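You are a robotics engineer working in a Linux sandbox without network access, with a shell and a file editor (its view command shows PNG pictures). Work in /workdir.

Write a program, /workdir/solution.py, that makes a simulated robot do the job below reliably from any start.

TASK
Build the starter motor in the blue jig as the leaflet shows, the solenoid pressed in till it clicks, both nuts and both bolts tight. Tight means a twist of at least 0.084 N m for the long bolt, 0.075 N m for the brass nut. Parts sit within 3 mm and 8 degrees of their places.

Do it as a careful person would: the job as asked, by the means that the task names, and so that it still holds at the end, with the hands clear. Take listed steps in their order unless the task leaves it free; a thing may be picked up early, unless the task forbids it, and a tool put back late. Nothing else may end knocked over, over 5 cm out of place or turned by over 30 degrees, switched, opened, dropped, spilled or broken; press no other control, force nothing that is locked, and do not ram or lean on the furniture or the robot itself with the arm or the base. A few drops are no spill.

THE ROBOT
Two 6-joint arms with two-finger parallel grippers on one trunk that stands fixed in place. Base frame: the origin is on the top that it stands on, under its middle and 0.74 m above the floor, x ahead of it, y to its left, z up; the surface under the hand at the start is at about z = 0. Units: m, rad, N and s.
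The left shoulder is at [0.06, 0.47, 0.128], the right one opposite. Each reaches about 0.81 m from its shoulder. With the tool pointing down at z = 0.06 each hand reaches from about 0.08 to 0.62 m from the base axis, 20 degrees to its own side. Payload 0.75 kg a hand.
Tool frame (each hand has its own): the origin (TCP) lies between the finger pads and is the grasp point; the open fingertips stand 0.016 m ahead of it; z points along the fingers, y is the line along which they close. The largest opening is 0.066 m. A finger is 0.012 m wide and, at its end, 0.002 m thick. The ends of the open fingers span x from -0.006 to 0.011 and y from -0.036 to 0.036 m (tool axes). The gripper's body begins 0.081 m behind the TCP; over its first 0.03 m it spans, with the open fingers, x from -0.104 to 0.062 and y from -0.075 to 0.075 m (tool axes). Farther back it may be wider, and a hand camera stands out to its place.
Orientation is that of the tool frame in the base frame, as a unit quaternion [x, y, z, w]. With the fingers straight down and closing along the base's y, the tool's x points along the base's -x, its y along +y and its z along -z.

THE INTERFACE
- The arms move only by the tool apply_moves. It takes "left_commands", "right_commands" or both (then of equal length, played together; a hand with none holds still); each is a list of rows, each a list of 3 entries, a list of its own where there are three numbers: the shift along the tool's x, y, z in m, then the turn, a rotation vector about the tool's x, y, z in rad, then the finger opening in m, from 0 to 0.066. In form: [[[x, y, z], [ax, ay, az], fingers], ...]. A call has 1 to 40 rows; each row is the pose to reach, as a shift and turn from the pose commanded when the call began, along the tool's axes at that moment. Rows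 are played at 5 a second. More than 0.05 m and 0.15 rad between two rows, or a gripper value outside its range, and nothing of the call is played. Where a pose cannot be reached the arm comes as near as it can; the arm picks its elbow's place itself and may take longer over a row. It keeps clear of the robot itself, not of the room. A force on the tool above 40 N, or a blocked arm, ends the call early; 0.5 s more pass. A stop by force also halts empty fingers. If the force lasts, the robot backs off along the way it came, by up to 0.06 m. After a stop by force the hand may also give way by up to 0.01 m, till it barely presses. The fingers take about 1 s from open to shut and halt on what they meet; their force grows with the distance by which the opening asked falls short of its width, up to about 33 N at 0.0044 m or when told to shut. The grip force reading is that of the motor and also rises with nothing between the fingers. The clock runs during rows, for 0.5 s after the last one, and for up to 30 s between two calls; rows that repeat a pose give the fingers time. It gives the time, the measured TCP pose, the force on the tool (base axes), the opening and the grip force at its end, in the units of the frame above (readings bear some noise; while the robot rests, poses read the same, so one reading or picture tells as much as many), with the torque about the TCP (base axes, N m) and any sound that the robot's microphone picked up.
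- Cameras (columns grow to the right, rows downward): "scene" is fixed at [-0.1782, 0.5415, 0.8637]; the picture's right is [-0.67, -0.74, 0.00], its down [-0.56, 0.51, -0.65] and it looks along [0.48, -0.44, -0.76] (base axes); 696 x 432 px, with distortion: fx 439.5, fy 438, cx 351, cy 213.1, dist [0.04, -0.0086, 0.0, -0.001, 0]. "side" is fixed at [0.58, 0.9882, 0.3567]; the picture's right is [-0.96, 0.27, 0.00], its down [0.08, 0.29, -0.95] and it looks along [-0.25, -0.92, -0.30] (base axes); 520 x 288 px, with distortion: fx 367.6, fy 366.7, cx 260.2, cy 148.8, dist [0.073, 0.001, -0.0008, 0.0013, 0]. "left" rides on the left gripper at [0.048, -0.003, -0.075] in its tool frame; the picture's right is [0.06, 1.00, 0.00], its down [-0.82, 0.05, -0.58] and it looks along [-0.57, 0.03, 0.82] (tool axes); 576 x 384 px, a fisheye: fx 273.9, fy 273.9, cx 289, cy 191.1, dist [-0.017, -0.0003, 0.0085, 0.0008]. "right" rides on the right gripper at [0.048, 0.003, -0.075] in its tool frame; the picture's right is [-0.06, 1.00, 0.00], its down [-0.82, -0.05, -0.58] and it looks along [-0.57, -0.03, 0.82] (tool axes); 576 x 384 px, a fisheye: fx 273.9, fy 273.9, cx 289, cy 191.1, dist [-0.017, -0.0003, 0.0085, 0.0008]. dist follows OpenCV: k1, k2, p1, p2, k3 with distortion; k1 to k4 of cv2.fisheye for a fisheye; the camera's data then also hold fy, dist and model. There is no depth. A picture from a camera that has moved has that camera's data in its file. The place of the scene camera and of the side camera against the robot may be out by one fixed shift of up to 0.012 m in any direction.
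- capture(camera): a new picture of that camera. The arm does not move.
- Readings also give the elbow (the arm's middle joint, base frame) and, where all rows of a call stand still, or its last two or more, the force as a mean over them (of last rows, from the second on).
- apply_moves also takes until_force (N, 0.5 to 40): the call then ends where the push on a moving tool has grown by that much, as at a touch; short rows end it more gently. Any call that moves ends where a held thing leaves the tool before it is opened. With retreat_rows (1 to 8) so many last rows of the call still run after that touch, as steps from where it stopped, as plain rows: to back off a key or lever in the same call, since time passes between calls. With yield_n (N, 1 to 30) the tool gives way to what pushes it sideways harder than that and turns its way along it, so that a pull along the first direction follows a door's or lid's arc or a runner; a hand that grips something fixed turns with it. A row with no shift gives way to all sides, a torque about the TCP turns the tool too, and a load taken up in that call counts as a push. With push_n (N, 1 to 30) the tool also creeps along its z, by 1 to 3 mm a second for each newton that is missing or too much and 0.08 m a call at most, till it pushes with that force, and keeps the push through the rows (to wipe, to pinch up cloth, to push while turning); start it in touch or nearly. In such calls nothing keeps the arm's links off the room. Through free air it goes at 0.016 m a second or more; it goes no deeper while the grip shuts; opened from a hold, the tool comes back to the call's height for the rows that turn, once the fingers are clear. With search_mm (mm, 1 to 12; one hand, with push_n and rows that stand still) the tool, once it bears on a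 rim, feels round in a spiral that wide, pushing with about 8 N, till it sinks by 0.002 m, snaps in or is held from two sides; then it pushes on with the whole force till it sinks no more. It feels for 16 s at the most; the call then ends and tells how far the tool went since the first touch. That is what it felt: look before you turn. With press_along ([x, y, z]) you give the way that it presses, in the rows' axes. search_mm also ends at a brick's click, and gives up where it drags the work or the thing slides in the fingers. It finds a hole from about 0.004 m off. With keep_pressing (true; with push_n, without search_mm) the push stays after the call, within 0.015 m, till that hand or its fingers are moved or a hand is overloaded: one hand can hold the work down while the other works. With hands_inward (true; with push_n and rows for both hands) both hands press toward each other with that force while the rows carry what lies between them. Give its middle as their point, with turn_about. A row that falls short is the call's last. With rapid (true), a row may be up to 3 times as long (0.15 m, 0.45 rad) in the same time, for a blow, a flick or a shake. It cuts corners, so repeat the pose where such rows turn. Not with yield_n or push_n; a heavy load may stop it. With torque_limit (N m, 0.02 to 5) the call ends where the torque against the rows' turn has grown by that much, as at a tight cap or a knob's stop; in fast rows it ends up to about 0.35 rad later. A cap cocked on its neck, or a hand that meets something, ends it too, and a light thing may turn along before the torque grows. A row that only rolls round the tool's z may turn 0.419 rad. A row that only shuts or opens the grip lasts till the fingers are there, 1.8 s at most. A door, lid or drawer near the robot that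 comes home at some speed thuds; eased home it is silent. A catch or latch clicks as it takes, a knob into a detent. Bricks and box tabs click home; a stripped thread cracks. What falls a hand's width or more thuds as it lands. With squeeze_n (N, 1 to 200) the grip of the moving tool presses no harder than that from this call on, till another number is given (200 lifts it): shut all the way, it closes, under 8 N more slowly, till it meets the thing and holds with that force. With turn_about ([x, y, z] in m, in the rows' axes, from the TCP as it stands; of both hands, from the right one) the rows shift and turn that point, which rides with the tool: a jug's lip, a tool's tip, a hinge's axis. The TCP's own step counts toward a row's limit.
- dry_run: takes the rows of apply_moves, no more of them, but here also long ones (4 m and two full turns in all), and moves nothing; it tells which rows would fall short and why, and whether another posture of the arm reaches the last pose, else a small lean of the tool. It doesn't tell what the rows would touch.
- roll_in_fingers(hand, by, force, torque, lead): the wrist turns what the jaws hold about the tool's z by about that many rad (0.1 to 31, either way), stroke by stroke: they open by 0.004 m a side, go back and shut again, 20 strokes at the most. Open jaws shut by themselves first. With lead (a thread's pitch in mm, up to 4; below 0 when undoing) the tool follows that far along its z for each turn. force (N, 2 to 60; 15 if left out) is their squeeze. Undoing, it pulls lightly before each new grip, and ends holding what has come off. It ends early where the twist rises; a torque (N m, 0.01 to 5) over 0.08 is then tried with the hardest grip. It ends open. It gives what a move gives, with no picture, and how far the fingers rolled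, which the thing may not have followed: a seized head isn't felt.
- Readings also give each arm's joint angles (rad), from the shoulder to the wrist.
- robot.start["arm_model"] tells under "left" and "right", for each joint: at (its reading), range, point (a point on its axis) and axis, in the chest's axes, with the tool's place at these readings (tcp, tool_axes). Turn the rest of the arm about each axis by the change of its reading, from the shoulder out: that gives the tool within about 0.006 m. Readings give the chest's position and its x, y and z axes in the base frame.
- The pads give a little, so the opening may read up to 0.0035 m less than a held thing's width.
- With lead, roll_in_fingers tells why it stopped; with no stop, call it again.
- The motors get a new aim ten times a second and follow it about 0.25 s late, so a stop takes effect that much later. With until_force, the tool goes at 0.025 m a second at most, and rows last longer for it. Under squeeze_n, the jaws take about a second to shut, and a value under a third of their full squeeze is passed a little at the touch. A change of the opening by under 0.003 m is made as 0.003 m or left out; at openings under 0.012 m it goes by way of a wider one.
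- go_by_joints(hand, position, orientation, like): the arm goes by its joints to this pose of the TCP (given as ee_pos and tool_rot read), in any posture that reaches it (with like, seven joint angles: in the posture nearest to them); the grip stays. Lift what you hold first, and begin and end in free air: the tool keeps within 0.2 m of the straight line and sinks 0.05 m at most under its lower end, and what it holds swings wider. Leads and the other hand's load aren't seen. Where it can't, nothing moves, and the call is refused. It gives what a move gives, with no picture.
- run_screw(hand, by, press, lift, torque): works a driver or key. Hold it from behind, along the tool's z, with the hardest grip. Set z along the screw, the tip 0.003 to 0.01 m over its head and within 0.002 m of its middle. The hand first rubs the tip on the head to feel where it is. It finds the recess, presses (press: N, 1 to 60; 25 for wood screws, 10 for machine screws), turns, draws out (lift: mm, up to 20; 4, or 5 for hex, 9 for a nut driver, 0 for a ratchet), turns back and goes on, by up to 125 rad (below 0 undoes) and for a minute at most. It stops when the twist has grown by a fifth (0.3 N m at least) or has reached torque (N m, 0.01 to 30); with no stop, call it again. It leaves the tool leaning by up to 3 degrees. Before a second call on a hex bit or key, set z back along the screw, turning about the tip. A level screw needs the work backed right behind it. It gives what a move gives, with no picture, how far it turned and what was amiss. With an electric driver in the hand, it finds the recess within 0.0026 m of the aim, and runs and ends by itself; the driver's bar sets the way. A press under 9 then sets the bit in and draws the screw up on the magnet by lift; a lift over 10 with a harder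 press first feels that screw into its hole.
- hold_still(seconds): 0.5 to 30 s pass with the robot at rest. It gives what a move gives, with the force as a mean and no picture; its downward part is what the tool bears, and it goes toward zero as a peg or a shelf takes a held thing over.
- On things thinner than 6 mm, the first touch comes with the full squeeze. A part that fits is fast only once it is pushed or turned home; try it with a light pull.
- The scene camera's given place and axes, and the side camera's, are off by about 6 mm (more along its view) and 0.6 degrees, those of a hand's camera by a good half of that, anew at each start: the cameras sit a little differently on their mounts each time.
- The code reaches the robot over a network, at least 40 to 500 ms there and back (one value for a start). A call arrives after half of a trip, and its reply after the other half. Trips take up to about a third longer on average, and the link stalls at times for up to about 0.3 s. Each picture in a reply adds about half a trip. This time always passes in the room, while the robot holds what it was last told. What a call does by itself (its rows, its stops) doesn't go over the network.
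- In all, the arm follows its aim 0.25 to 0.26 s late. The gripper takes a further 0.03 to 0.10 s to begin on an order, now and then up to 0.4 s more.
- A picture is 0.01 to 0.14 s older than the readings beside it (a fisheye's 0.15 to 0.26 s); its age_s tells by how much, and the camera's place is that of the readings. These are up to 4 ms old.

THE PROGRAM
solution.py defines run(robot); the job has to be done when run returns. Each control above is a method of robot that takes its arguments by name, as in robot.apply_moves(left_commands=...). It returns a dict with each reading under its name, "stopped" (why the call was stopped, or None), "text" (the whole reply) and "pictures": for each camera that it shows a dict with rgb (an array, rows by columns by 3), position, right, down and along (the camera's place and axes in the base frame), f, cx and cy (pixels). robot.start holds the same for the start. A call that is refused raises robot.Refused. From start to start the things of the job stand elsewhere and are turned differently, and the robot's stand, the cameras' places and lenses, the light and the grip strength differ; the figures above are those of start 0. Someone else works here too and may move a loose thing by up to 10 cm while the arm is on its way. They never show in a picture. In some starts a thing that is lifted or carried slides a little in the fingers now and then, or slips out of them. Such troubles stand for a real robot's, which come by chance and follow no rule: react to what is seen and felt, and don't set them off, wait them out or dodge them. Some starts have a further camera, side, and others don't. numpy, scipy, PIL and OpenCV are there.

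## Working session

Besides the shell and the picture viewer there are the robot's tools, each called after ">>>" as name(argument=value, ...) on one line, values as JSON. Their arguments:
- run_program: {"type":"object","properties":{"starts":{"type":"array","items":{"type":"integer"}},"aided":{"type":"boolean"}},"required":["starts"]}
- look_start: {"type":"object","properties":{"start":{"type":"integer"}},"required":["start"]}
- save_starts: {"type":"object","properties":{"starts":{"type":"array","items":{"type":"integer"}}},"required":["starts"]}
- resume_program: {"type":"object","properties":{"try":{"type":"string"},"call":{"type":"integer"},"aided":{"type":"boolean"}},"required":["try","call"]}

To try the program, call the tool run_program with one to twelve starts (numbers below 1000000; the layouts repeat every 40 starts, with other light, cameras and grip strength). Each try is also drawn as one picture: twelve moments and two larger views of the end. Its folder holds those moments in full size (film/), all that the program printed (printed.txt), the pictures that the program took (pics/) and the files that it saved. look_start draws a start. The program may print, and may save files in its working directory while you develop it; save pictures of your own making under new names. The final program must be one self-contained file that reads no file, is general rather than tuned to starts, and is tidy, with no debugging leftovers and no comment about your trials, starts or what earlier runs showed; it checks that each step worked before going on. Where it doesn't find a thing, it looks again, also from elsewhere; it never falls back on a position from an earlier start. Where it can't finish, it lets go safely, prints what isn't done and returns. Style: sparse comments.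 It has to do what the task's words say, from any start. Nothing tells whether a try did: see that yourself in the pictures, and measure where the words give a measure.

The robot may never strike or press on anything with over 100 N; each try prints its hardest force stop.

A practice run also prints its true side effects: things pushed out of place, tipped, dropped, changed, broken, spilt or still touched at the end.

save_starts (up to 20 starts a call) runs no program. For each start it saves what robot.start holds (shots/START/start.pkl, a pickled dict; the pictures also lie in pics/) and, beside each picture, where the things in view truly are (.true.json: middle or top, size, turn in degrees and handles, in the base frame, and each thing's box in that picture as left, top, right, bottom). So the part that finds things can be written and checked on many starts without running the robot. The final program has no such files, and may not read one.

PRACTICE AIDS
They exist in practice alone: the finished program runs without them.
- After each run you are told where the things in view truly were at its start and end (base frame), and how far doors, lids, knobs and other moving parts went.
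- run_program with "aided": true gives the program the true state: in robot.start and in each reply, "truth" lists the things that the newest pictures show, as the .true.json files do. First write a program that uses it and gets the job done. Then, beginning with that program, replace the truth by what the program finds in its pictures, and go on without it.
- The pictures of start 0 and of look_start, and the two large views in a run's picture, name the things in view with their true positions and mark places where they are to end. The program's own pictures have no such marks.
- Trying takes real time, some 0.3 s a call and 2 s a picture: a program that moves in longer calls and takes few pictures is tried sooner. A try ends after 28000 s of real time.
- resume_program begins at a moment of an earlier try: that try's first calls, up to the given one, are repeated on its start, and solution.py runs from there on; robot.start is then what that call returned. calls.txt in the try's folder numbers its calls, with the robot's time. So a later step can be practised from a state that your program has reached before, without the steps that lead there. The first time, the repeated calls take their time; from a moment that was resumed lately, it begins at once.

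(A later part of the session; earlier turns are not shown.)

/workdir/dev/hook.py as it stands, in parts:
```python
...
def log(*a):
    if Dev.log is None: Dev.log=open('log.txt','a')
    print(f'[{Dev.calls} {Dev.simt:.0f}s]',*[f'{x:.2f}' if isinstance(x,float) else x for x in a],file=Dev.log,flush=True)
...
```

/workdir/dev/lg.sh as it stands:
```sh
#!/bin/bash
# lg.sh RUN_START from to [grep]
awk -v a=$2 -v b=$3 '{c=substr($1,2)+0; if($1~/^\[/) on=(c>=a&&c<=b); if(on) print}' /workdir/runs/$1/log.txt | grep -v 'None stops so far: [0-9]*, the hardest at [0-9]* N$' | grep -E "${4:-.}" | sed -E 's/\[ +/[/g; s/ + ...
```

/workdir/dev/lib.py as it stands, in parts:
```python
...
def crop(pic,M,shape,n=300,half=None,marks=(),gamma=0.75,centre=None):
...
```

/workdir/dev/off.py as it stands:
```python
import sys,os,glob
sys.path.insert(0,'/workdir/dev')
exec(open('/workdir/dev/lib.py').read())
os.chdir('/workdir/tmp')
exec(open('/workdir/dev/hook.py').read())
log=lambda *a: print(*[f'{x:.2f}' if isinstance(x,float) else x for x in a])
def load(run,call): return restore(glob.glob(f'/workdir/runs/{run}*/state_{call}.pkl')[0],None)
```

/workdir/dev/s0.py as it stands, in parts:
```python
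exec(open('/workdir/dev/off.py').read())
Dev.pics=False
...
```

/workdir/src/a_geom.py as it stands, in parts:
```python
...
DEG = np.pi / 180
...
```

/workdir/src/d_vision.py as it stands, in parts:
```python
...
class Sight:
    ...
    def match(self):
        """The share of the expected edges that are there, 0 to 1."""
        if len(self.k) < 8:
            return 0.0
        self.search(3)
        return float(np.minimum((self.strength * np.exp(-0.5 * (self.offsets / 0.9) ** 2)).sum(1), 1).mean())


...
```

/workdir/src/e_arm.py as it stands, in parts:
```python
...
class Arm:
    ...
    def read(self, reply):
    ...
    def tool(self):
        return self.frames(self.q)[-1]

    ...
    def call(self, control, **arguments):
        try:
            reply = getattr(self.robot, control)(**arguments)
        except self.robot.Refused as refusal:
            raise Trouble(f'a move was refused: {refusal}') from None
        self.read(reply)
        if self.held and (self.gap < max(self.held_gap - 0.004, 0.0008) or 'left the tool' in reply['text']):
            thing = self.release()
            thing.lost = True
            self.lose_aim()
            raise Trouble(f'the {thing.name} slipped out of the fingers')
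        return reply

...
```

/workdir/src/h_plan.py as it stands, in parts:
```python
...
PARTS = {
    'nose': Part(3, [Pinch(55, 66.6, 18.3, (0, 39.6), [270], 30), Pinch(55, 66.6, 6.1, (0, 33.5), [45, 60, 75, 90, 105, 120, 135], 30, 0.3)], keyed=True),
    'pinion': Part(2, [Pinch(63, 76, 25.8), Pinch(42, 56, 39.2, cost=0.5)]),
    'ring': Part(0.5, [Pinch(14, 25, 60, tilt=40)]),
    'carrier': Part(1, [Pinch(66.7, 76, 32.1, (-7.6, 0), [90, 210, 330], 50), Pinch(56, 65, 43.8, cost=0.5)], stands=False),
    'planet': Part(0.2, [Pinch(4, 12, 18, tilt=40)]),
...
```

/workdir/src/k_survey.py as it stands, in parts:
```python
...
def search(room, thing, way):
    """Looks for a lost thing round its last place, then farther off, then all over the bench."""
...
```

View /workdir/tmp/o.png

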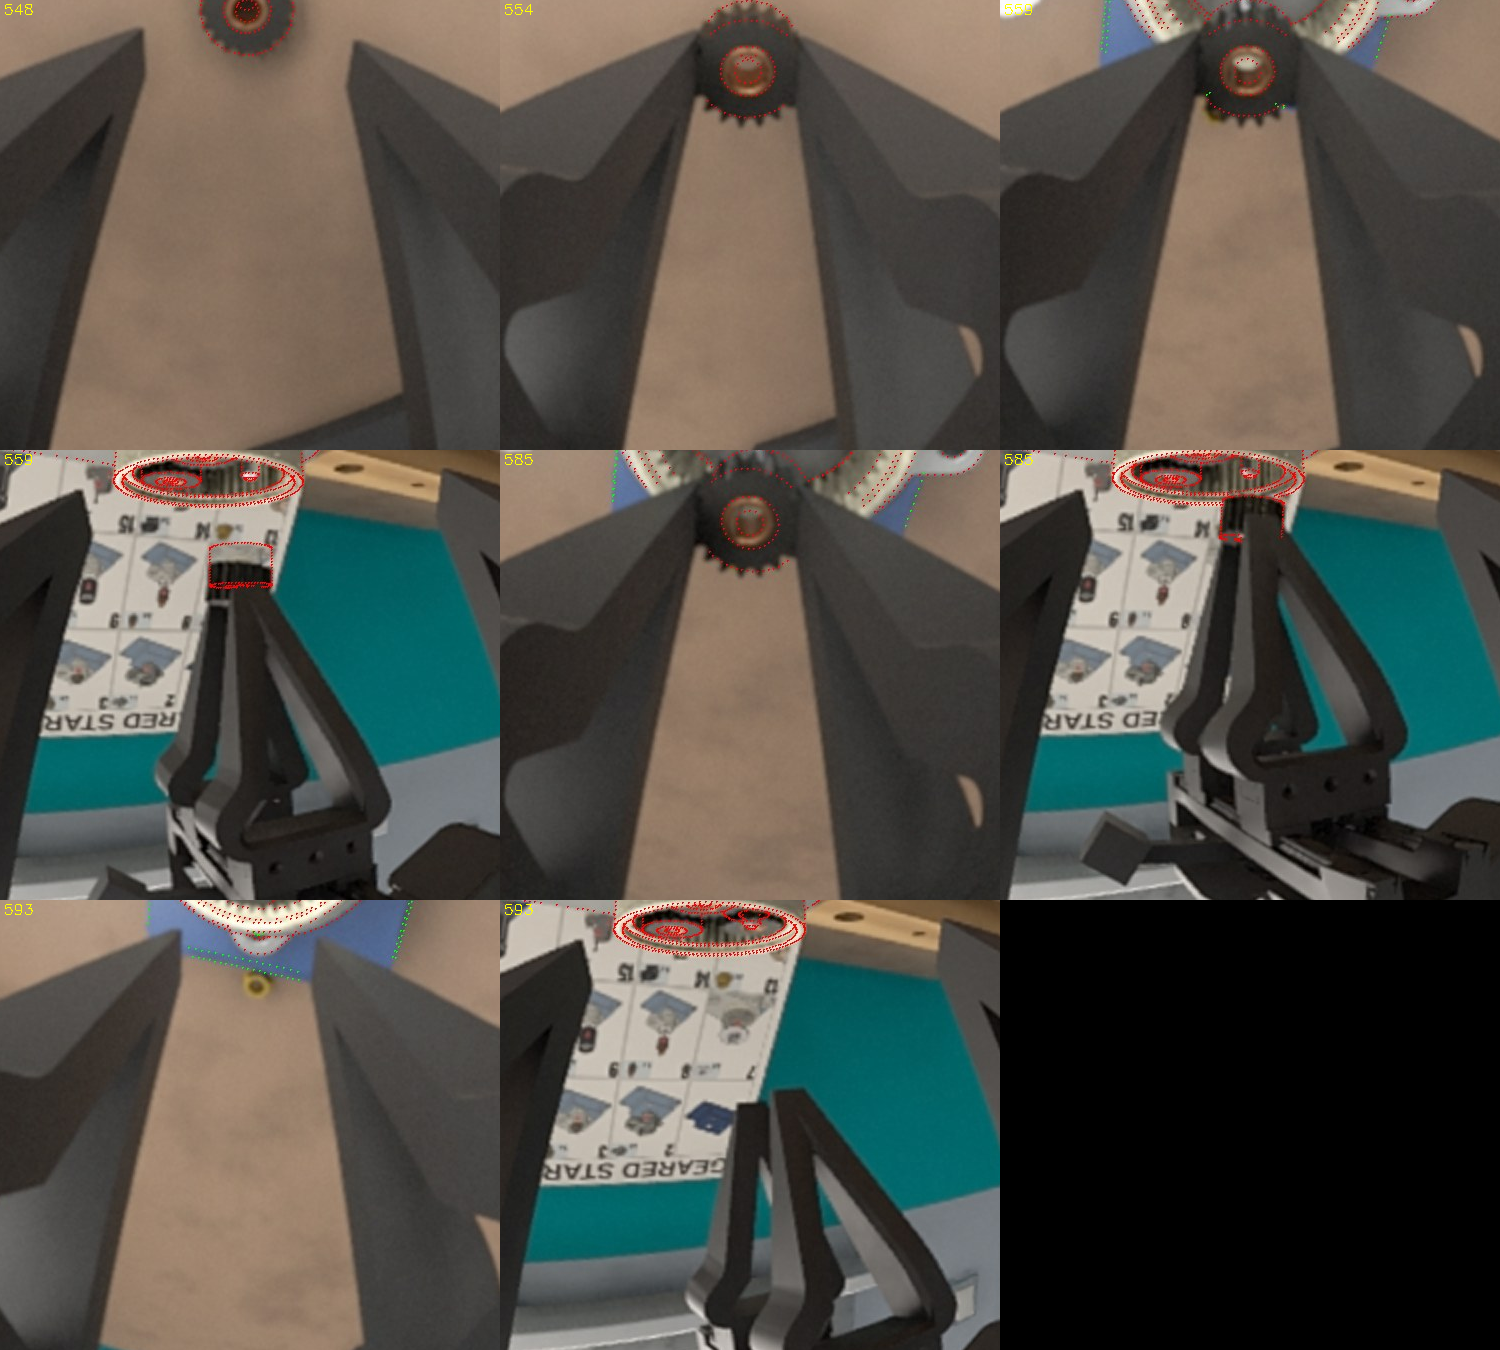

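```bash
cd /workdir; ls runs/052_start50/pics | awk -F_ '$1>=545 && $1<=565' | tr '\n' ' '; cat > dev/crop.py <<'E'
import sys,glob,cv2,numpy as np
# crop.py cols scale x0,y0,x1,y1 run:call:side ...
cols,sc,b=int(sys.argv[1]),float(sys.argv[2]),list(map(int,sys.argv[3].split(','))); ims=[]
for a in sys.argv[4:]:
    r,c,s=a.split(':'); fs=sorted(glob.glob(f'/workdir/runs/{r}/pics/*_{s}.png'),key=lambda f:abs(int(f.split('/')[-1].split('_')[0])-int(c)+0.1))
    im=(255*(cv2.imread(fs[0])/255.)**0.65).astype(np.uint8); x=cv2.resize(im[b[1]:b[3],b[0]:b[2]],None,fx=sc,fy=sc,interpolation=cv2.INTER_CUBIC)
    cv2.putText(x,r[-2:]+' '+fs[0].split('/')[-1][:-4],(3,14),0,0.5,(0,255,255),1); ims.append(x)
h,w=ims[0].shape[:2]; out=np.zeros((-(-len(ims)//cols)*h,cols*w,3),np.uint8)
for k,i in enumerate(ims): out[k//cols*h:k//cols*h+i.shape[0],k%cols*w:k%cols*w+i.shape[1]]=i
cv2.imwrite('/workdir/tmp/o.png',out)
E
python3 dev/crop.py 3 4.5 235,100,345,210 052_start50:554:left 052_start50:558:left 052_start54:365:left 052_start54:370:left 052_start50:559:right 052_start50:521:left
```

```text
550_left.json 550_left.png 551_right.json 551_right.png 554_left.json 554_left.png 556_left.json 556_left.png 565_left.json 565_left.png 
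```

View /workdir/tmp/o.png

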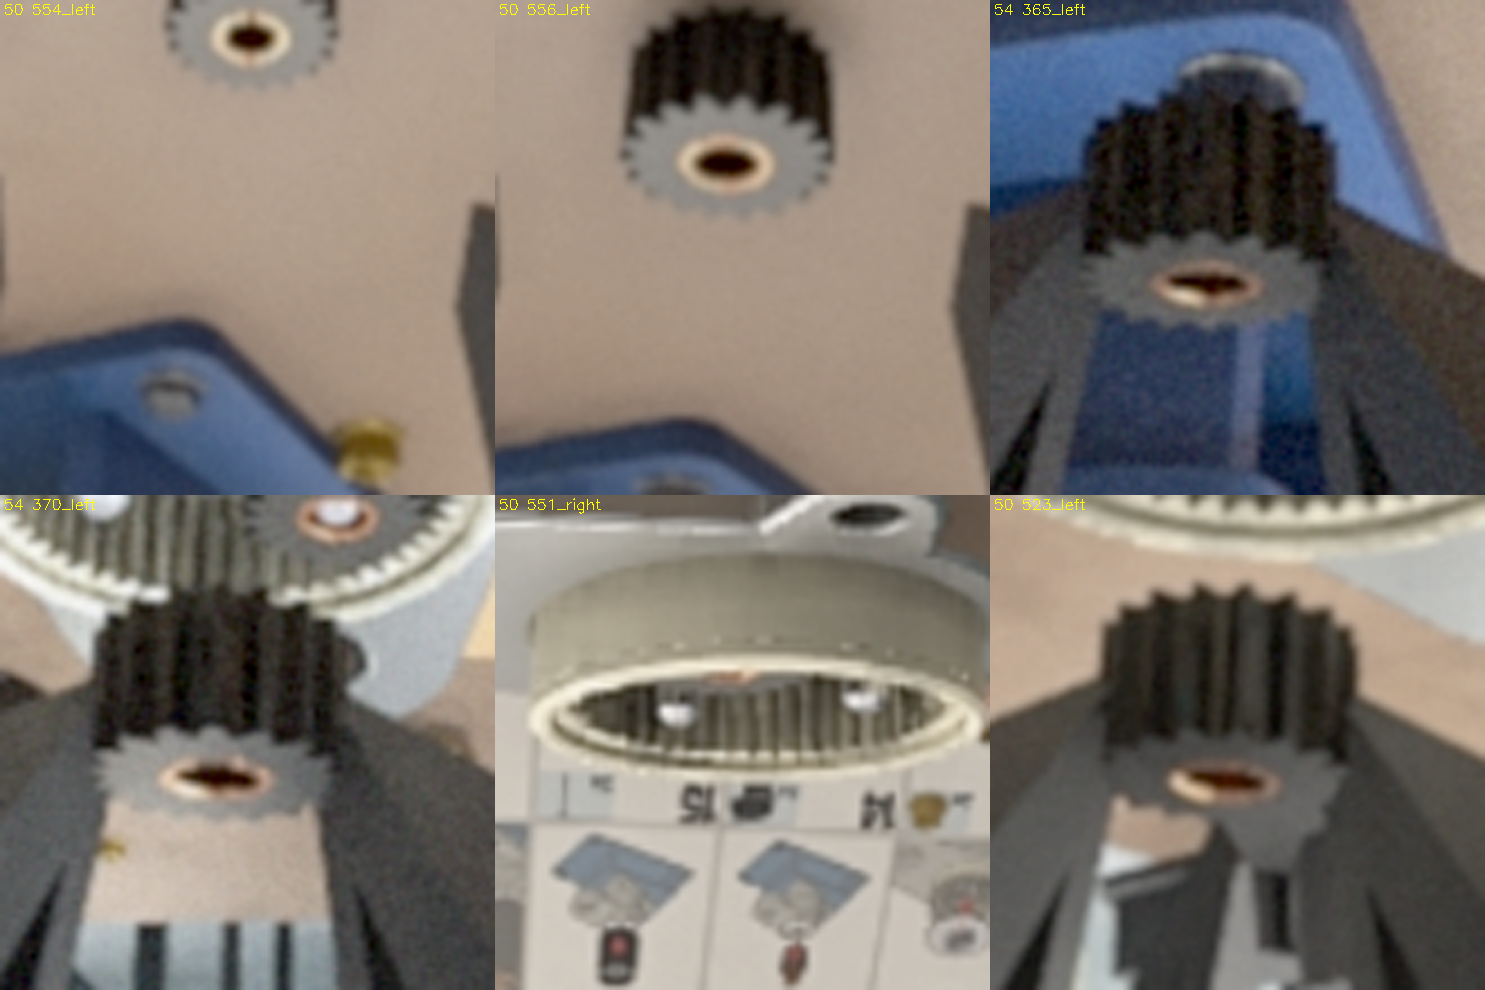

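```bash
cd /workdir; cat > tmp/a1.py <<'E'
import re,glob
for f in sorted(glob.glob('/workdir/runs/052_start*/log.txt')):
    L=[re.sub(r' +',' ',l.replace('[ ','[').replace('np.float64','')) for l in open(f)]
    for i,l in enumerate(L):
        m=re.match(r'\[(\d+) \d+s\] held (\w+) \[(.*?)\] ([\d.]+) ([\d.]+) (.*)',l)
        if m and float(m[5])>float(m[4])+0.08:
            nx=next((x for x in L[i+1:i+8] if ' over ' in x),'')
            e=re.search(r'\] ([\d. ]+)\[(.*)',nx.split('over')[-1]) if nx else None
            print(f.split('/')[-2][-2:],m[1],m[2],m[4],m[5],m[6].strip(),'->',(e[1]+e[2].replace("('est-true', array(",'')[:40]) if e else '')
E
python3 tmp/a1.py
```

```text
40 1454 nut 0.58 0.67 [1.8 -3.5 3.3 -9.4 -6. 1.5] -> 0.67 0.22 ]
40 2021 nut 0.73 0.81 [-4. 6. -6.7 5.3 3.1 1.6] -> 0.73 0.62 ]
40 2283 bolt 0.49 0.65 [3.5 0.7 2.1 0.1 -1.6 0. ] -> 0.45 0.49 0.54 [0.8, -0.4, 1.5]), 1, 0.1)]
40 2314 bolt 0.43 0.64 [-2.3 -3.9 0.6 -1.8 1.1 -2.2] -> 0.53 0.00 0.51 [0.1, -0.8, -0.2]), 0, 1.4)]
40 2411 bolt 0.46 0.63 [3.8 9.4 -0.4 4.7 -2.1 -0.4] -> 
42 349 planet 0.34 0.43 [ 1.4 -1.9 -11.4 2.6 7.5 1.3] -> 0.40 0.26 [1.5, -0.9, -9.3]), 6, 2.6)]
42 683 solenoid 0.25 0.36 [3.3 -2.5 1. -2.2 -2.3 -9.8] -> 
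47 600 solenoid 0.23 0.61 [20.5 0.1 6.9 0.2 -30.5 0.4] -> 0.63 0.61 [-1. , -0.4, 1. ]), 26, 26.2)]
47 605 solenoid 0.19 0.64 [16.5 0. 4.5 0. -28.2 0. ] -> 0.63 0.61 [-1. , -0.4, 1. ]), 26, 26.2)]
47 707 solenoid 0.17 0.56 [17.7 -0.2 4.7 -0.2 -31.9 -0. ] -> 
50 554 planet 0.34 0.44 [-0.3 0.3 -7.2 -5.4 -1.4 0. ] -> 0.40 0.31 [-0.1, 1.2, -4.4]), 5, 0.7)]
51 644 planet 0.36 0.53 [-0.6 1.1 -0.2 9.3 6.1 2.3] -> 0.52 0.55 [-1.2, -1.8, -6. ]), 12, 10.9)]
51 650 planet 0.47 0.57 [-0.5 0.8 0.1 9.7 3.8 -1.6] -> 0.54 0.54 [0.1, -4.4, -6.4]), 12, 8.1)]
51 656 planet 0.43 0.54 [1.6 -4.1 -4.3 21.8 6.6 -5.6] -> 0.55 0.40 [2.4, -7.7, -8.9]), 12, 21.7)]
51 875 bearing 0.29 0.51 [-1.5 1.1 -5.2 -9.5 -16.2 -1.2] -> 0.46 0.54 [-3. , -1.1, -1.8]), 17, 18.0)]
54 371 planet 0.34 0.44 [-0.1 -0.1 -11.9 6.7 -5.6 0.6] -> 0.45 0.37 [-1.1, -0.8, -4.8]), 2, 9.5)]
54 715 nut 0.68 0.81 [3.3 5.4 -6.1 6. -3.3 -0.5] -> 0.66 0.41 [7. , 8.8, -8.9]), 1, 6.6)]
63 438 planet 0.35 0.52 [-2.5 -1.9 -17.2 -2.3 3.7 1.8] -> 0.52 0.39 [-0.1, 0.4, -10.9]), 6, 4.7)]
63 530 bearing 0.55 0.66 [0.1 -1.1 0.1 -8.1 -0.1 0.4] -> 0.64 0.54 [-0.9, 0.4, 1.7]), 9, 8.9)]
63 660 bearing 0.50 0.63 [-0.2 -0.7 -4.1 -5.7 1. -1.8] -> 0.63 0.00 [0.3, 1.3, 1.6]), 5, 6.0)]
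63 1154 bearing 0.44 0.55 [-0.2 1. 0.8 9.4 -0.2 -1.3] -> 0.48 0.49 0.56 [-0.7, 0.7, 0.4]), 8, 7.7)]
63 1194 bearing 0.46 0.59 [0.4 -0.6 -0.5 11.5 -1.5 -3.4] -> 0.52 0.55 0.57 [-1.2, 1.6, 1.2]), 9, 10.3)]
63 2649 bearing 0.47 0.60 [2.1 -0.3 -0.1 0.3 6.9 1.4] -> 0.48 0.33 [2.3, -1.3, 1.6]), 1, 9.4)]
63 3050 bearing 0.53 0.65 [-0.1 0.9 1. 10.2 -0.2 2.2] -> 0.64 0.55 0.47 [-0.5, 0.6, 0.3]), 11, 11.1)]
63 3077 bearing 0.51 0.61 [0.2 0.9 -0.7 9.4 -0.5 2.5] -> 0.59 0.44 0.55 [0.4, 0.3, 0.9]), 8, 8.2)]
```

```bash
cd /workdir; for r in 40 42 45 47 50 51 54 63; do grep -B4 "fingers missed" runs/052_start$r/log.txt | grep -E "gap|reply|missed" | grep -v "None stops" | sed -E 's/ +/ /g; s/\[ /[/g' | cut -c1-150 | sed "s/^/$r /" | head -12; done
```

```text
40 [301 512s] gap 0.00 18.00 24.70 [0.6 1. -0. -0. -0.1 -0.2]
40 [303 516s] TROUBLE the fingers missed the planet
40 [401 658s] gap 0.00 18.00 23.00 [1.9 0.1 -0.7 -0.2 -0.2 -0. ]
40 [403 662s] TROUBLE the fingers missed the planet
40 [415 684s] gap 0.00 18.00 25.10 [-0.1 0.8 -1.3 -0.3 -0.2 0. ]
40 [417 688s] TROUBLE the fingers missed the planet
40 [426 707s] gap 0.00 18.00 25.30 [0.2 -0.1 -26.9 -0.2 2.5 0.5]
40 [428 711s] TROUBLE the fingers missed the planet
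40 [1941 2843s] gap 1.10 12.80 32.10 [-2.8 6.9 0.3 -0.4 -0.2 -0.2]
40 [1943 2847s] TROUBLE the fingers missed the nut
40 [2048 3020s] gap 7.90 12.80 32.40 [-1.2 0.8 1.3 -0.2 -0.2 -0.3]
40 [2050 3023s] TROUBLE the fingers missed the nut
45 [269 412s] gap 0.00 18.00 22.80 [0.7 -1.1 -1.2 0.4 -0.2 0.1]
45 [271 415s] TROUBLE the fingers missed the planet
50 [303 501s] gap 0.00 32.10 24.60 [-0.5 -1.1 2.3 0.6 0.1 0.2]
50 [305 504s] TROUBLE the fingers missed the carrier
50 [356 596s] gap 0.00 32.10 25.90 [-0.7 0.1 0.3 -0.1 -0.2 -0. ]
50 [358 599s] TROUBLE the fingers missed the carrier
50 [369 622s] gap 3.40 32.10 32.60 [1.2 -0.7 0.9 -0.2 0.3 -0.1]
50 [371 625s] TROUBLE the fingers missed the carrier
51 [794 1125s] gap 25.50 18.00 31.10 [3.6 -1.9 -4.3 2.2 1.7 -1.1]
51 [797 1129s] TROUBLE the fingers missed the planet
54 [737 1079s] gap 8.70 12.80 31.70 [0.1 -1. 0.7 0.3 0.2 -0.1]
54 [739 1083s] TROUBLE the fingers missed the nut
54 [750 1100s] gap 8.20 12.80 30.70 [-0.9 -0.3 -0.4 -0. -0.2 0. ]
54 [752 1104s] TROUBLE the fingers missed the nut
54 [767 1126s] gap 8.50 12.80 30.50 [-1. 2.1 0.9 0.1 -0.2 0.4]
54 [769 1130s] TROUBLE the fingers missed the nut
54 [789 1170s] gap 8.30 12.80 30.90 [-0.2 1.4 -0.8 -0.1 -0.1 -0.1]
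54 [791 1173s] TROUBLE the fingers missed the nut
54 [806 1194s] gap 7.20 12.80 31.00 [-0. 0.9 0.8 -0.4 0. 0. ]
54 [808 1198s] TROUBLE the fingers missed the nut
54 [817 1210s] gap 7.20 12.80 31.00 [0.6 0.1 -0.3 -0. 0.3 -0.3]
54 [819 1214s] TROUBLE the fingers missed the nut
63 [252 415s] gap 0.00 32.10 25.10 [0.1 -0.4 -11.1 0.2 -0.2 0.2]
63 [254 418s] TROUBLE the fingers missed the carrier
63 [316 510s] gap 0.00 18.00 25.50 [0.7 0.3 -0.6 0.1 0.3 -0. ]
63 [318 514s] TROUBLE the fingers missed the planet
```

```bash
cd /workdir; W=170 dev/lg.sh 052_start40 290 306; echo; W=170 dev/lg.sh 052_start50 293 325; echo;  W=170 dev/lg.sh 052_start54 700 760
```

```text
[290 494s] study l[0.3 0.1 -0.9] 0.56 r[0.4 0.3 0.4] 0.56 motor [0. -0.]
[290 494s] inspect carrier [-0.7 -1.6 0.3 -1.6 0.3 2. ] 0.67 0
[290 494s] TRUTH [('nose casting', [0.323, 0.056, 0.079], -90.0, 0), ('planet carrier', [0.325, 0.07, 0.08], -111.0, 0)]
[290 494s] CHECKPOINT place planet rss 426 290 real 489 wait 324 cpu 66
[290 494s] plan left [np.int64(2), np.int64(7)] True -1.63 -0.60 [0. 20.]
[293 501s] locate planet [2.5 0.4 0.6] [-0.3 1. -1.8] tool [-1.8 0.3 4.8 0. -0.5 0. ] 0.64
[295 503s] locate planet [-0.2 0. 0.2] [-0.6 0.2 0.5] tool [-0.5 -0.1 0.4 -0. -0.1 -0. ] 0.53
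[298 508s] at grasp [-0.1 0. 0.3 0.1 -0.2 -0.2] [1.8 -1.5 -2.5]
[301 512s] gap 0.00 18.00 24.70 [0.6 1. -0. -0. -0.1 -0.2]
[303 516s] TROUBLE the fingers missed the planet
[303 516s] plan left [np.int64(14), np.int64(1)] True -1.73 -0.60 [0. 20.]
[306 524s] locate planet [-6.8 -3.6 -0.2] [0.7 -0.4 6.1] tool [1.4 0.2 -3. -0.1 -0.1 0.1] 0.68

[293 478s] turn carrier [72 72 42 41 33 32 39 72]
[293 478s] examine carrier 2 [-0.1 -0.6 0.1 0.3 -0.2 -2.9] 0.64 0.36
[293 478s] plan left [np.int64(6), np.int64(14)] True -1.68 -0.40 [0. 20.]
[296 492s] locate carrier [0.8 -0.5 0. ] [-0.4 -0. 0.1] tool [0.4 -0.3 0.2 0. 0.2 0. ] 0.67
[299 495s] locate carrier [0. 0.2 0.1] [0. 0.1 -0. ] tool [-0.1 -0.1 0.3 0. -0. 0. ] 0.69
[300 497s] at grasp [0.3 0.1 0.6 0.2 0.2 0. ] [0.4 0. 3.1]
[303 501s] gap 0.00 32.10 24.60 [-0.5 -1.1 2.3 0.6 0.1 0.2]
[305 504s] TROUBLE the fingers missed the carrier
[305 504s] plan left [np.int64(6), np.int64(7)] True -1.81 -0.40 [0. 20.]
[308 518s] locate carrier [4. -2.2 -0. ] [0.1 0. 1.2] tool [-0.9 1.4 -0.4 -0.2 -0.1 -0. ] 0.01
[308 518s] TROUBLE the carrier isn't where it was
[317 528s] found carrier 10.98 [4.9 2.3] [221.4 414.3 13.1] 74.94
[321 535s] turn carrier [40 30 20 19 25 34 41 41]
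[321 535s] examine carrier 2 [0.7 -2.3 -0.7 -0.6 1.8 100.9] 0.49 74.11
[321 535s] plan left [np.int64(16), np.int64(37)] False -2.36 -2.00 [0. 20.]
[324 548s] locate carrier [0.4 -0.3 0.2] [-0.4 -0.1 -0.1] tool [0.2 -0.4 1.7 -0.1 0.1 0. ] 0.50

[700 1029s] at grasp [0.5 -0.4 1.7 0. 0. 0.1] [7.2 6.1 -1. ]
[702 1031s] gap 12.20 12.80 30.90 [1.6 0.9 0.6 0.1 0.4 -0.3]
[704 1033s] held nut [0.5 0.7 2. -0. 0.4 -0.7] 0.66 0.72 [3.8 5.9 -4.4 5.1 -2.8 -0.9]
[704 1033s] insert -0.00 [0. 6.]
[705 1035s] route True 26 tilt 0.00 [0.8 0.8 1. 0. 1.2 -0.2] [0.9 0.3 1.2 -0. 1.5 0. ] 0.32
[709 1039s] held nut [-0.3 -0.4 0.5 -0.4 0.5 -0.3] 0.75 0.79 [3.2 5.3 -6.3 5.1 -3. 0. ]
[709 1039s] study r[-0.6 0.2 0.9] 0.62 l[-1.4 -0.4 0.1] 0.53 motor [0.1 0.4] [-0.8 0.1 -0.4]
[709 1039s] over nut [0. 0.1 -0.3 -0.5 0.5 -0.1] 0.72 0.60 [('est-true', array([2.1, 1.3, 0.1]), 0, 0.5)]
[709 1039s] gate [0.2 -0.1 11.1] [-0.3 0.4 -0. ]
[715 1045s] held nut [0.1 0.1 0.1 0.6 -0.2 -0.8] 0.68 0.81 [3.3 5.4 -6.1 6. -3.3 -0.5]
[715 1045s] study r[-1.1 -0.3 0.1] 0.63 l[-0.3 -0.4 -0.2] 0.52 motor [0.2 0.1] [-0.3 0.2 -0.4]
[715 1045s] over nut [1. 1.7 -3.4 0. 0.4 -0.2] 0.66 0.41 [('est-true', array([7. , 8.8, -8.9]), 1, 6.6)]
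[715 1045s] gate [4.5 7.1 -8.8] [6. -2.8 0.1]
[718 1047s] held nut [-0.8 -1.3 2.6 0.1 -0.2 0.5] 0.77 0.77 
[718 1047s] study r[-0.1 -0.1 0.7] 0.64 l[-0.1 -0.1 0. ] 0.52 motor [0.1 0. ] [-0.1 0.1 0.2]
[718 1047s] over nut [0.1 0. -0.2 -0.2 -0.1 0.4] 0.69 0.23 [('est-true', array([7. , 7.7, -10.8]), 6, 0.3)]
[718 1047s] gate [-0.1 -0.2 -0.8] [-0.2 -0.2 0.5]
[719 1050s] lower 6.62 [-0.3 0.8 -0.2] [6.2 8.7 3.4] 12.20
[720 1051s] lower 0.00 [0.1 -0.4 -0.4] [5.5 7.7 3.4] 12.20
[721 1052s] pressed [0.5 0.1 -3.2] [5.6 7.6 5.1] 12.20
[721 1052s] down [0.5 0.2 -3.2 0.4 -0.1 0.1]
[723 1054s] reply apply_moves None heard: thud
[726 1056s] study l[-0.4 -0.1 0.4] 0.53 r[0.3 0.4 -0.9] 0.64 motor [-0.1 -0. ]
[726 1056s] inspect nut [0.1 1.3 -12.5 3.8 -8. 2.7] 0.56 0
[726 1056s] plan right [np.int64(20), np.int64(4)] True -1.16 -0.00 [0. 12.]
[729 1064s] locate nut [-0.3 -1. 0.3] [-1.4 -0.5 12.6] tool [0.6 -0.1 2.8 0. 0.5 0.1] 0.49
[729 1064s] TROUBLE the nut is turned otherwise than it seemed
[729 1064s] plan right [np.int64(4), np.int64(4)] True -1.14 -0.00 [0. 12.]
[732 1072s] locate nut [-1.2 -0.9 0.1] [0.9 -1.6 -8.2] tool [-0.1 -0.2 0.8 -0.5 0.4 -0. ] 0.52
[734 1074s] locate nut [-0.2 -0.2 0.6] [0.9 -2. -12.5] tool [-0.2 0.2 2.5 -0.3 0.2 -0. ] 0.45
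[735 1076s] at grasp [-0.2 -0.3 -0.2 0. 0. -0.6] [1. 1.1 4.3]
[737 1079s] gap 8.70 12.80 31.70 [0.1 -1. 0.7 0.3 0.2 -0.1]
[739 1083s] TROUBLE the fingers missed the nut
[739 1083s] plan right [np.int64(23), np.int64(13)] True -1.63 -0.50 [0. 20.]
[742 1089s] locate nut [2. -0.6 -0.3] [0.8 0. -8.8] tool [0.3 0.1 -2.4 0.2 -0. -0.1] 0.54
[744 1091s] locate nut [-0.5 1.3 0.8] [-1.1 -1. 43.6] tool [-1.6 0.2 3.4 0.1 0.1 0. ] 0.45
[748 1098s] at grasp [-3.9 -2. -3.7 -0.3 -0.5 0.3] [0.9 -3.2 16.2]
[750 1100s] gap 8.20 12.80 30.70 [-0.9 -0.3 -0.4 -0. -0.2 0. ]
[752 1104s] TROUBLE the fingers missed the nut
[752 1104s] plan right [np.int64(16), np.int64(4)] True -0.96 -0.00 [0. 12.]
[755 1111s] locate nut [-1.1 1. 0.2] [-1.4 -0.9 25.3] tool [-0.3 0.1 1.7 0.5 0.2 0.2] 0.54
[755 1111s] TROUBLE the nut is turned otherwise than it seemed
[755 1111s] plan right [np.int64(15), np.int64(13)] True -1.45 -0.50 [0. 12.]
[758 1116s] locate nut [-0.4 0.4 0.4] [-1.2 -0.8 2.4] tool [-0.7 -0.4 3.4 0.3 0.4 0.1] 0.54
```

```bash
cd /workdir; cat > tmp/a2.py <<'E'
exec(open('/workdir/dev/off.py').read())
import re,collections
R=collections.defaultdict(list)
for f in sorted(glob.glob('/workdir/runs/052_start*/log.txt')):
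    k=None
    for l in open(f):
        l=l.replace('np.int64','').replace('np.float64','')
        m=re.search(r'plan (\w+) \[\((\d+)\), \((\d+)\)\] (\w+) \S+ \S+ \[ ?([\d.]+) +([\d.]+)',l)
        if m: k=(int(m[2]),int(m[3])); way=(float(m[5]),float(m[6])); left=''
        m=re.search(r'locate (\w+)',l)
        if m: name=m[1]
        if 'left the tool' in l: left='L'
        m=re.search(r'\[(\d+) \d+s\] gap ([\d.]+) ([\d.]+)',l)
        if m and k and name in('planet','carrier','nut','bearing','ring','plunger','bolt','cover','brushes'):
            T=PARTS[name].tools[k]; tilt=round(np.arcsin(np.clip(T[2,0],-1,1))/DEG)
            R[name,m[3],tilt].append(f"{m[2][:-1]}{left}"+(f"({f.split('/')[-2][-2:]}:{m[1]})" if abs(float(m[2])-float(m[3]))>4 else ''))
for k in sorted(R): print(k,' '.join(R[k]))
E
python3 tmp/a2.py
```

```text
('bearing', '21.00', -10) 20.4 20.9
('bearing', '21.00', 0) 20.7 20.4 20.6 21.0 20.9 20.9 20.5 20.9 20.5 20.9 20.5 20.5 20.5 20.5 20.5 20.7
('bearing', '21.00', 10) 20.5
('bolt', '10.40', -40) 11.4 10.1 10.3 10.1
('bolt', '10.40', -30) 10.1 10.3 10.1
('bolt', '10.40', 40) 12.1 9.8
('bolt', '10.40', 50) 12.1 10.1
('brushes', '55.60', -20) 55.2 55.5
('brushes', '55.60', -10) 55.2 55.2 55.3
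('brushes', '55.60', 0) 55.2
('carrier', '32.10', -30) 31.5 31.5
('carrier', '32.10', -20) 42.7(42:258) 31.4 31.4 0.0(50:303)
('carrier', '32.10', -10) 31.5
('carrier', '32.10', 10) 3.4(50:369)
('carrier', '32.10', 20) 42.7(40:233) 31.5 0.0(50:356) 31.5 0.0(63:252)
('carrier', '32.10', 30) 31.4
('carrier', '43.80', 75) 42.9
('cover', '20.20', -20) 18.8 19.0 19.0
('cover', '20.20', 20) 19.0 18.9L
('cover', '20.20', 40) 18.9
('nut', '12.80', -40) 11.8
('nut', '12.80', -20) 12.1 13.9 1.1(40:1941) 11.9
('nut', '12.80', -10) 12.1 13.2 12.2
('nut', '12.80', 0) 12.0 15.1 12.2 8.7(54:737) 8.2(54:750) 8.5(54:767)
('nut', '12.80', 10) 15.0 8.3(54:789) 7.2(54:806) 7.2(54:817) 0.0(54:835) 0.0(54:868)
('nut', '12.80', 20) 7.9(40:2048)
('planet', '18.00', -40) 17.0 17.1L 17.1 16.7L 17.1 17.2 17.2
('planet', '18.00', -30) 17.4 17.2 17.0 17.1 17.4 16.8L 17.1 17.1 16.7L 17.1 16.5 21.6 17.2 17.2 17.2
('planet', '18.00', -20) 17.1 26.6(51:781) 25.5(51:789) 25.5(51:794)
('planet', '18.00', 0) 0.0(40:426)
('planet', '18.00', 10) 17.1 17.1
('planet', '18.00', 30) 0.0(40:301) 0.0(40:415) 0.0(63:316) 16.7L
('planet', '18.00', 40) 0.0(40:401) 16.8L 0.0(45:269) 16.6L
('plunger', '21.80', -20) 21.0
('plunger', '21.80', -10) 20.9 21.1 21.0 20.9 20.9
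('ring', '60.00', -10) 58.8
('ring', '60.00', 0) 58.7 58.8 58.3
('ring', '60.00', 10) 59.1 59.2 58.9
('ring', '60.00', 20) 58.8
```

```bash
cd /workdir; W=150 dev/lg.sh 052_start40 388 432 "locate|grasp|gap|plan"; echo; W=150 dev/lg.sh 052_start45 258 285 "locate|grasp|gap|plan"; echo; W=150 dev/lg.sh 052_start63 238 332 "locate|at grasp|gap|plan|turn|exam"; echo; W=150 dev/lg.sh 052_start50 340 385 "locate|at grasp|gap|plan|turn|exam"
```

```text
[390 634s] inspect planet [-0.9 1.5 -0.1 0.5 1.2 -0.2] 0.61 0
[390 634s] TRUTH [('planet carrier', [0.324, 0.071, 0.08], -109.0, 0), ('planet gear', [0.339, 0.066, 0.113], 87.0, 0), ('planet gear', [0.313, 0.061,
[390 634s] CHECKPOINT place planet rss 426 390 real 616 wait 441 cpu 74
[390 634s] plan left [np.int64(20), np.int64(8)] True -3.78 -0.80 [0. 7.]
[393 647s] locate planet [1.2 -2.6 0.3] [0.5 0.7 -4.1] tool [-1.4 0.1 3.1 -0.1 -0.4 -0.1] 0.63
[396 650s] locate planet [0.1 -0.5 0.4] [0.6 -0.3 1.3] tool [-0.2 0.1 0.9 0. -0. 0. ] 0.51
[398 654s] at grasp [0.4 -0. -0.3 -0.2 -0.3 -0.2] [3.3 -2.4 -3.3]
[401 658s] gap 0.00 18.00 23.00 [1.9 0.1 -0.7 -0.2 -0.2 -0. ]
[403 662s] TROUBLE the fingers missed the planet
[403 662s] plan left [np.int64(20), np.int64(7)] True -3.45 -0.60 [0. 12.]
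[406 672s] locate planet [-2.4 4.1 0.5] [1.3 0.5 1.1] tool [-3.9 0.1 2.8 0. -0.9 0. ] 0.62
[409 676s] locate planet [-0.1 0.2 -0.1] [0.7 0.5 0.2] tool [-0.1 0. -0.3 -0. -0.1 -0. ] 0.54
[412 680s] at grasp [-0.3 -0.1 -0.4 0. -0.1 0.2] [0.4 -0.1 -3.9]
[415 684s] gap 0.00 18.00 25.10 [-0.1 0.8 -1.3 -0.3 -0.2 0. ]
[417 688s] TROUBLE the fingers missed the planet
[417 688s] plan left [np.int64(23), np.int64(4)] False -1.25 -0.00 [0. 20.]
[420 699s] locate planet [-3.7 7.4 0.4] [-0.6 -0.3 -10.5] tool [-2.4 -2.1 3.7 0. -0.1 -0.1] 0.55
[422 701s] locate planet [-0.2 0.2 0. ] [-0.9 -1.2 0.1] tool [-0.5 -0.1 0.1 -0. 0.3 0. ] 0.50
[423 703s] at grasp [-0.6 -0.7 -28. -0.4 2.2 0.2] [0.1 0.4 3.3]
[426 707s] gap 0.00 18.00 25.30 [0.2 -0.1 -26.9 -0.2 2.5 0.5]
[428 711s] TROUBLE the fingers missed the planet
[428 711s] TROUBLE no grasp was found for the planet
[428 711s] TROUBLE no grasp was found for the planet
[428 711s] TROUBLE no grasp was found for the planet
[428 711s] TROUBLE no grasp was found for the planet
[428 711s] TROUBLE no grasp was found for the planet
[428 711s] TROUBLE no grasp was found for the planet
[428 711s] TROUBLE no grasp was found for the planet
[428 711s] TROUBLE no grasp was found for the planet
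[428 711s] TROUBLE no grasp was found for the planet
[428 711s] FAILED place planet the planet couldn't be put in its place: no grasp was found for the planet
[428 711s] TRUTH [('planet carrier', [0.324, 0.071, 0.08], -109.0, 0), ('planet gear', [0.339, 0.066, 0.113], 87.0, 0), ('planet gear', [0.313, 0.061,
[428 711s] plan left [np.int64(6), np.int64(4)] True -0.75 -0.00 [0. 20.]
[432 728s] locate bearing [-0.4 -2.4 0.2] [-0.5 -0.2 0.3] tool [-1. -0.1 1.6 -0.1 -0.3 0. ] 0.63

[260 402s] locate planet [4. 1. 0.5] [0.4 0.2 -3.3] tool [-1.5 0.4 4.1 0.1 -0.1 0.1] 0.59
[262 404s] locate planet [0.1 -0.1 0.6] [-0.8 0.9 -0.6] tool [-0.9 0.1 1.1 -0. -0.2 -0. ] 0.49
[266 409s] at grasp [0.4 -0.2 -0.7 0.2 0. 0. ] [2.9 -0.3 -2.2]
[269 412s] gap 0.00 18.00 22.80 [0.7 -1.1 -1.2 0.4 -0.2 0.1]
[271 415s] TROUBLE the fingers missed the planet
[271 415s] plan left [np.int64(15), np.int64(0)] True -1.80 -0.80 [0. 20.]
[274 422s] locate planet [6.3 4. -0.4] [0.1 -0. -0.1] tool [-4.3 -0.6 -0.6 0. -0.4 0. ] 0.04
[274 422s] TROUBLE the planet isn't where it was
[283 436s] found planet 7.60 [7.1 1.3] [207.4 282.7 8.9] 0.98
[283 436s] plan left [np.int64(18), np.int64(1)] True -1.89 -0.60 [0. 20.]

[243 393s] turn carrier [35 35 25 12 12 13 21 33]
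[243 393s] examine carrier 2 [-0. 0.6 -0.2 0. -0.1 2.1] 0.46 74.36
[243 393s] plan left [np.int64(22), np.int64(7)] True -2.76 -0.40 [0. 12.]
[246 408s] locate carrier [-0.5 -1.9 -0. ] [1.3 0.5 -1.1] tool [-0.1 0.2 -0.7 0. -0.5 0.2] 0.64
[248 410s] locate carrier [-0. -0.1 0.1] [0.3 0.7 0.5] tool [0.1 0.1 0. -0. -0. 0.1] 0.63
[249 412s] at grasp [0.6 -0. -12.3 0. -0.2 0.6] [0.6 1.5 3. ]
[252 415s] gap 0.00 32.10 25.10 [0.1 -0.4 -11.1 0.2 -0.2 0.2]
[254 418s] plan left [np.int64(22), np.int64(13)] True -2.89 -0.60 [0. 20.]
[258 437s] locate carrier [2.6 0.5 -0.2] [-1.4 2.3 -0.8] tool [0.7 1. -0.9 0.6 -0.2 0.5] 0.52
[260 439s] locate carrier [0. 0.1 0.2] [-0.3 1.2 -0.1] tool [-0.3 -0.2 0.5 0.1 -0. 0.1] 0.56
[264 444s] at grasp [0. 0.1 -0.5 0.1 0.2 0.2] [-2.1 1.6 11.5]
[267 447s] gap 31.50 32.10 30.10 [-0.4 -0.2 0.7 0. 0.2 -0.3]
[305 490s] TRUTH [('nose casting', [0.323, 0.055, 0.079], -90.0, 0), ('planet carrier', [0.325, 0.07, 0.08], -113.0, 0)]
[305 490s] CHECKPOINT place planet rss 472 305 real 512 wait 331 cpu 81
[305 490s] plan left [np.int64(9), np.int64(7)] True -1.72 -0.60 [0. 20.]
[308 501s] locate planet [-1.1 1. 0.6] [-0.8 0. -2.1] tool [-2.5 -0.2 5.2 0.2 -0.4 0.1] 0.64
[311 504s] locate planet [0. -0. 0.2] [-0.6 0.6 1.4] tool [-0.4 -0. 0.5 0.1 -0. 0.1] 0.54
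[313 507s] at grasp [0.6 0.4 0.1 0.1 0.1 0. ] [-0.9 -6.1 -3.2]
[316 510s] gap 0.00 18.00 25.50 [0.7 0.3 -0.6 0.1 0.3 -0. ]
[318 514s] TROUBLE the fingers missed the planet
[318 514s] plan left [np.int64(22), np.int64(1)] True -1.83 -0.60 [0. 20.]
[321 522s] locate planet [-1.6 -4.4 -0.2] [-0.3 -1.5 0.2] tool [-0.2 1.5 -2. 0.1 0.5 -0.1] 0.65
[323 524s] locate planet [-0.2 0.3 0.2] [0.5 0. 1.3] tool [-0.1 -0.2 0.7 0.1 -0. -0. ] 0.61
[324 526s] at grasp [0.3 -0.1 0.5 0.2 0. -0.2] [-0.1 4.5 1.8]
[327 529s] gap 17.20 18.00 32.60 [-1.4 -1.3 0.4 0.3 -0.2 -0.6]
[329 531s] held planet [0.1 0.1 -0.2 0.2 0.4 -0. ] 0.54 0.55 

[345 575s] locate carrier [-2.9 3.2 -0.3] [-1.2 0.2 -7.7] tool [0. -3.5 -3.2 0.1 -0.4 -0.2] 0.42
[345 575s] plan left [np.int64(6), np.int64(18)] True -2.09 -0.40 [0. 20.]
[348 587s] locate carrier [-4.6 3.2 0.3] [-1.2 -0.2 9.2] tool [-0.1 -1.7 1.5 0.1 -0.1 0.4] 0.40
[351 589s] locate carrier [1. 1. -0.5] [1.5 -0.1 -0.2] tool [0.1 -0. -1.8 0. 0.1 -0.1] 0.33
[353 592s] at grasp [-0.3 -0.1 -0.1 -0.2 -0. -0.1] [0.3 0.4 0.5]
[356 596s] gap 0.00 32.10 25.90 [-0.7 0.1 0.3 -0.1 -0.2 -0. ]
[358 599s] plan right [np.int64(6), np.int64(17)] True -2.10 -0.20 [0. 20.]
[362 613s] locate carrier [0.4 4.5 -0.1] [-0.1 -0.1 -10.7] tool [0.2 -0.7 -1.3 -0. -0. -0. ] 0.38
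[365 616s] locate carrier [0. -0. 0.] [-0.3 0.1 -0.9] tool [0.3 0.3 0.2 -0.1 -0.1 0. ] 0.33
[366 618s] at grasp [0.5 0.2 0.1 -0.4 -0. 0. ] [-1.6 -11.9 2.8]
[369 622s] gap 3.40 32.10 32.60 [1.2 -0.7 0.9 -0.2 0.3 -0.1]
[371 625s] plan left [np.int64(6), np.int64(19)] True -2.36 -0.60 [0. 20.]
[375 641s] locate carrier [0.8 1.9 -0.1] [0.3 -0.8 -9.7] tool [0.2 -0.3 -0.6 -0.2 0.2 -0. ] 0.41
[377 643s] locate carrier [-0.1 -0.2 0.2] [0.9 0.8 -0.7] tool [0.2 0.4 0.8 0.1 -0. -0.2] 0.30
```

```bash
cd /workdir; W=420 dev/lg.sh 052_start40 420 428 | head; W=420 dev/lg.sh 052_start63 246 254; cat runs/052_start*/log.txt | grep " reply " | grep -v "None stops so far" | sed -E 's/^\[[0-9]+ [0-9]+s\] +//; s/[-0-9.]+/#/g' | cut -c1-330 | sort | uniq -c | sort -rn | head -40
```

```text
[420 699s] locate planet [-3.7 7.4 0.4] [-0.6 -0.3 -10.5] tool [-2.4 -2.1 3.7 0. -0.1 -0.1] 0.55
[422 701s] locate planet [-0.2 0.2 0. ] [-0.9 -1.2 0.1] tool [-0.5 -0.1 0.1 -0. 0.3 0. ] 0.50
[423 703s] at grasp [-0.6 -0.7 -28. -0.4 2.2 0.2] [0.1 0.4 3.3]
[426 707s] gap 0.00 18.00 25.30 [0.2 -0.1 -26.9 -0.2 2.5 0.5]
[428 711s] TROUBLE the fingers missed the planet
[428 711s] TROUBLE no grasp was found for the planet
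[428 711s] TROUBLE no grasp was found for the planet
[428 711s] TROUBLE no grasp was found for the planet
[428 711s] TROUBLE no grasp was found for the planet
[428 711s] TROUBLE no grasp was found for the planet
[246 408s] locate carrier [-0.5 -1.9 -0. ] [1.3 0.5 -1.1] tool [-0.1 0.2 -0.7 0. -0.5 0.2] 0.64
[248 410s] locate carrier [-0. -0.1 0.1] [0.3 0.7 0.5] tool [0.1 0.1 0. -0. -0. 0.1] 0.63
[249 412s] at grasp [0.6 -0. -12.3 0. -0.2 0.6] [0.6 1.5 3. ]
[252 415s] gap 0.00 32.10 25.10 [0.1 -0.4 -11.1 0.2 -0.2 0.2]
[254 418s] TROUBLE the fingers missed the carrier
[254 418s] plan left [np.int64(22), np.int64(13)] True -2.89 -0.60 [0. 20.]
     14 reply apply_moves stopped in row # (right hand): the torque grew by the amount asked; the commanded pose is now the measured one stopped in row # (right hand): the torque grew by the amount asked; the commanded pose is now the measured one
     11 reply apply_moves stopped in row # (left hand): the torque grew by the amount asked; the commanded pose is now the measured one stops so far: # | stopped in row # (left hand): the torque grew by the amount asked; the commanded pose is now the measured one
     10 reply apply_moves stopped in row # (left hand): the held thing left the tool; the commanded pose is now the measured one stopped in row # (left hand): the held thing left the tool; the commanded pose is now the measured one
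      9 reply apply_moves stopped in row # (right hand): the torque grew by the amount asked; the commanded pose is now the measured one stops so far: #, the hardest at # N | stopped in row # (right hand): the torque grew by the amount asked; the commanded pose is now the measured one
      8 reply apply_moves stopped in row # (right hand): the held thing left the tool; the commanded pose is now the measured one stopped in row # (right hand): the held thing left the tool; the commanded pose is now the measured one
      8 reply apply_moves stopped in row # (right hand): the force on the tool passed its limit at # N (the readings are from after the stop); the commanded pose is now the measured one stops so far: #, the hardest at # N | stopped in row # (right hand): the force on the tool passed its limit at # N (the readings are from after the stop
      4 reply apply_moves stopped in row # (left hand): the arm was blocked (hand on something outside); the commanded pose is now the measured one stops so far: # | stopped in row # (left hand): the arm was blocked (hand on something outside); the commanded pose is now the measured one
      4 reply apply_moves None heard: snap
      3 reply apply_moves stopped in row # (left hand): the force on the tool passed its limit at # N (the readings are from after the stop); the commanded pose is now the measured one stops so far: #, the hardest at # N | stopped in row # (left hand): the force on the tool passed its limit at # N (the readings are from after the stop);
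      3 reply apply_moves None heard: thud
      2 reply apply_moves stopped in row # (right hand): the held thing left the tool; the commanded pose is now the measured one stops so far: #, the hardest at # N | stopped in row # (right hand): the held thing left the tool; the commanded pose is now the measured one
      2 reply apply_moves stopped in row # (left hand): the held thing left the tool; the commanded pose is now the measured one stops so far: # | stopped in row # (left hand): the held thing left the tool; the commanded pose is now the measured one
      2 reply apply_moves None heard: thud | stops so far: #, the hardest at # N
      1 reply go_by_joints stopped (right hand): the force on the tool passed its limit at # N (the readings are from after the stop); the commanded pose is now the measured one stops so far: #, the hardest at # N | stopped (right hand): the force on the tool passed its limit at # N (the readings are from after the stop); the commanded 
      1 reply apply_moves stopped in row # (right hand): the held thing left the tool; the commanded pose is now the measured one stops so far: # | stopped in row # (right hand): the held thing left the tool; the commanded pose is now the measured one
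      1 reply apply_moves stopped in row # (right hand): the held thing left the tool; the commanded pose is now the measured one heard: thud | stops so far: # | stopped in row # (right hand): the held thing left the tool; the commanded pose is now the measured one
      1 reply apply_moves stopped in row # (right hand): the held thing left the tool; the commanded pose is now the measured one heard: thud | stopped in row # (right hand): the held thing left the tool; the commanded pose is now the measured one
      1 reply apply_moves None heard: thud | stops so far: #
      1 reply apply_moves None heard: snap | stops so far: #, the hardest at # N
      1 reply apply_moves None heard: pop
```

```bash
cd /workdir; ls runs/052_start40 | grep -v state_ ; sed -n 425,436p runs/052_start40/calls.txt | cut -c1-300; grep -c short runs/052_start*/calls.txt; cat > tmp/a3.py <<'E'
exec(open('/workdir/dev/off.py').read())
for run,call in (('052_start40',428),('052_start63',305)):
    job=load(run,call); room=job.room
    for a in room.arms: print(a.name,a.q.round(2),a.tool[:3,3]*1000)
    print([(t.name,(t.middle*1000).round()) for t in room.things if t.name in('planet','carrier','jig')])
E
python3 tmp/a3.py
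```

```text
calls.txt
film
film.png
log.txt
met.txt
ov
pics
printed.txt
solution.py
425 705.6 s apply_moves
426 706.9 s apply_moves
427 708.5 s apply_moves
428 710.6 s apply_moves
429 722.0 s apply_moves
430 723.1 s go_by_joints
431 727.7 s apply_moves
432 728.0 s capture
433 729.8 s apply_moves
434 730.2 s capture
435 732.4 s apply_moves
436 733.7 s apply_moves
runs/052_start40/calls.txt:0
runs/052_start42/calls.txt:0
runs/052_start45/calls.txt:0
runs/052_start47/calls.txt:0
runs/052_start50/calls.txt:0
runs/052_start51/calls.txt:0
runs/052_start54/calls.txt:0
runs/052_start63/calls.txt:0
left [-0.3 -0.7  2.6  0.1  1.3  0.2] [187.9 447.7 107. ]
right [0.6 0.7 1.4 1.6 1.5 1. ] [387.1 -26.4 174.1]
[('jig', array([317.,  70.,  31.])), ('carrier', array([320.,  75.,  80.])), ('planet', array([334.,  70., 113.])), ('planet', array([189., 450.,   8.])), ('planet', array([308.,  66., 113.]))]
left [-1.2  0.5  1.1  0.5  1.7 -1.8] [283.9  47.6 195.5]
right [ 0.7  0.6  1.2  0.8  1.4 -1.6] [368.9 -38.4 165.4]
[('jig', array([303.,  57.,  31.])), ('carrier', array([306.,  61.,  81.])), ('planet', array([523., 477.,   6.])), ('planet', array([403., 531.,   6.])), ('planet', array([ 71., 110.,   6.]))]
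```

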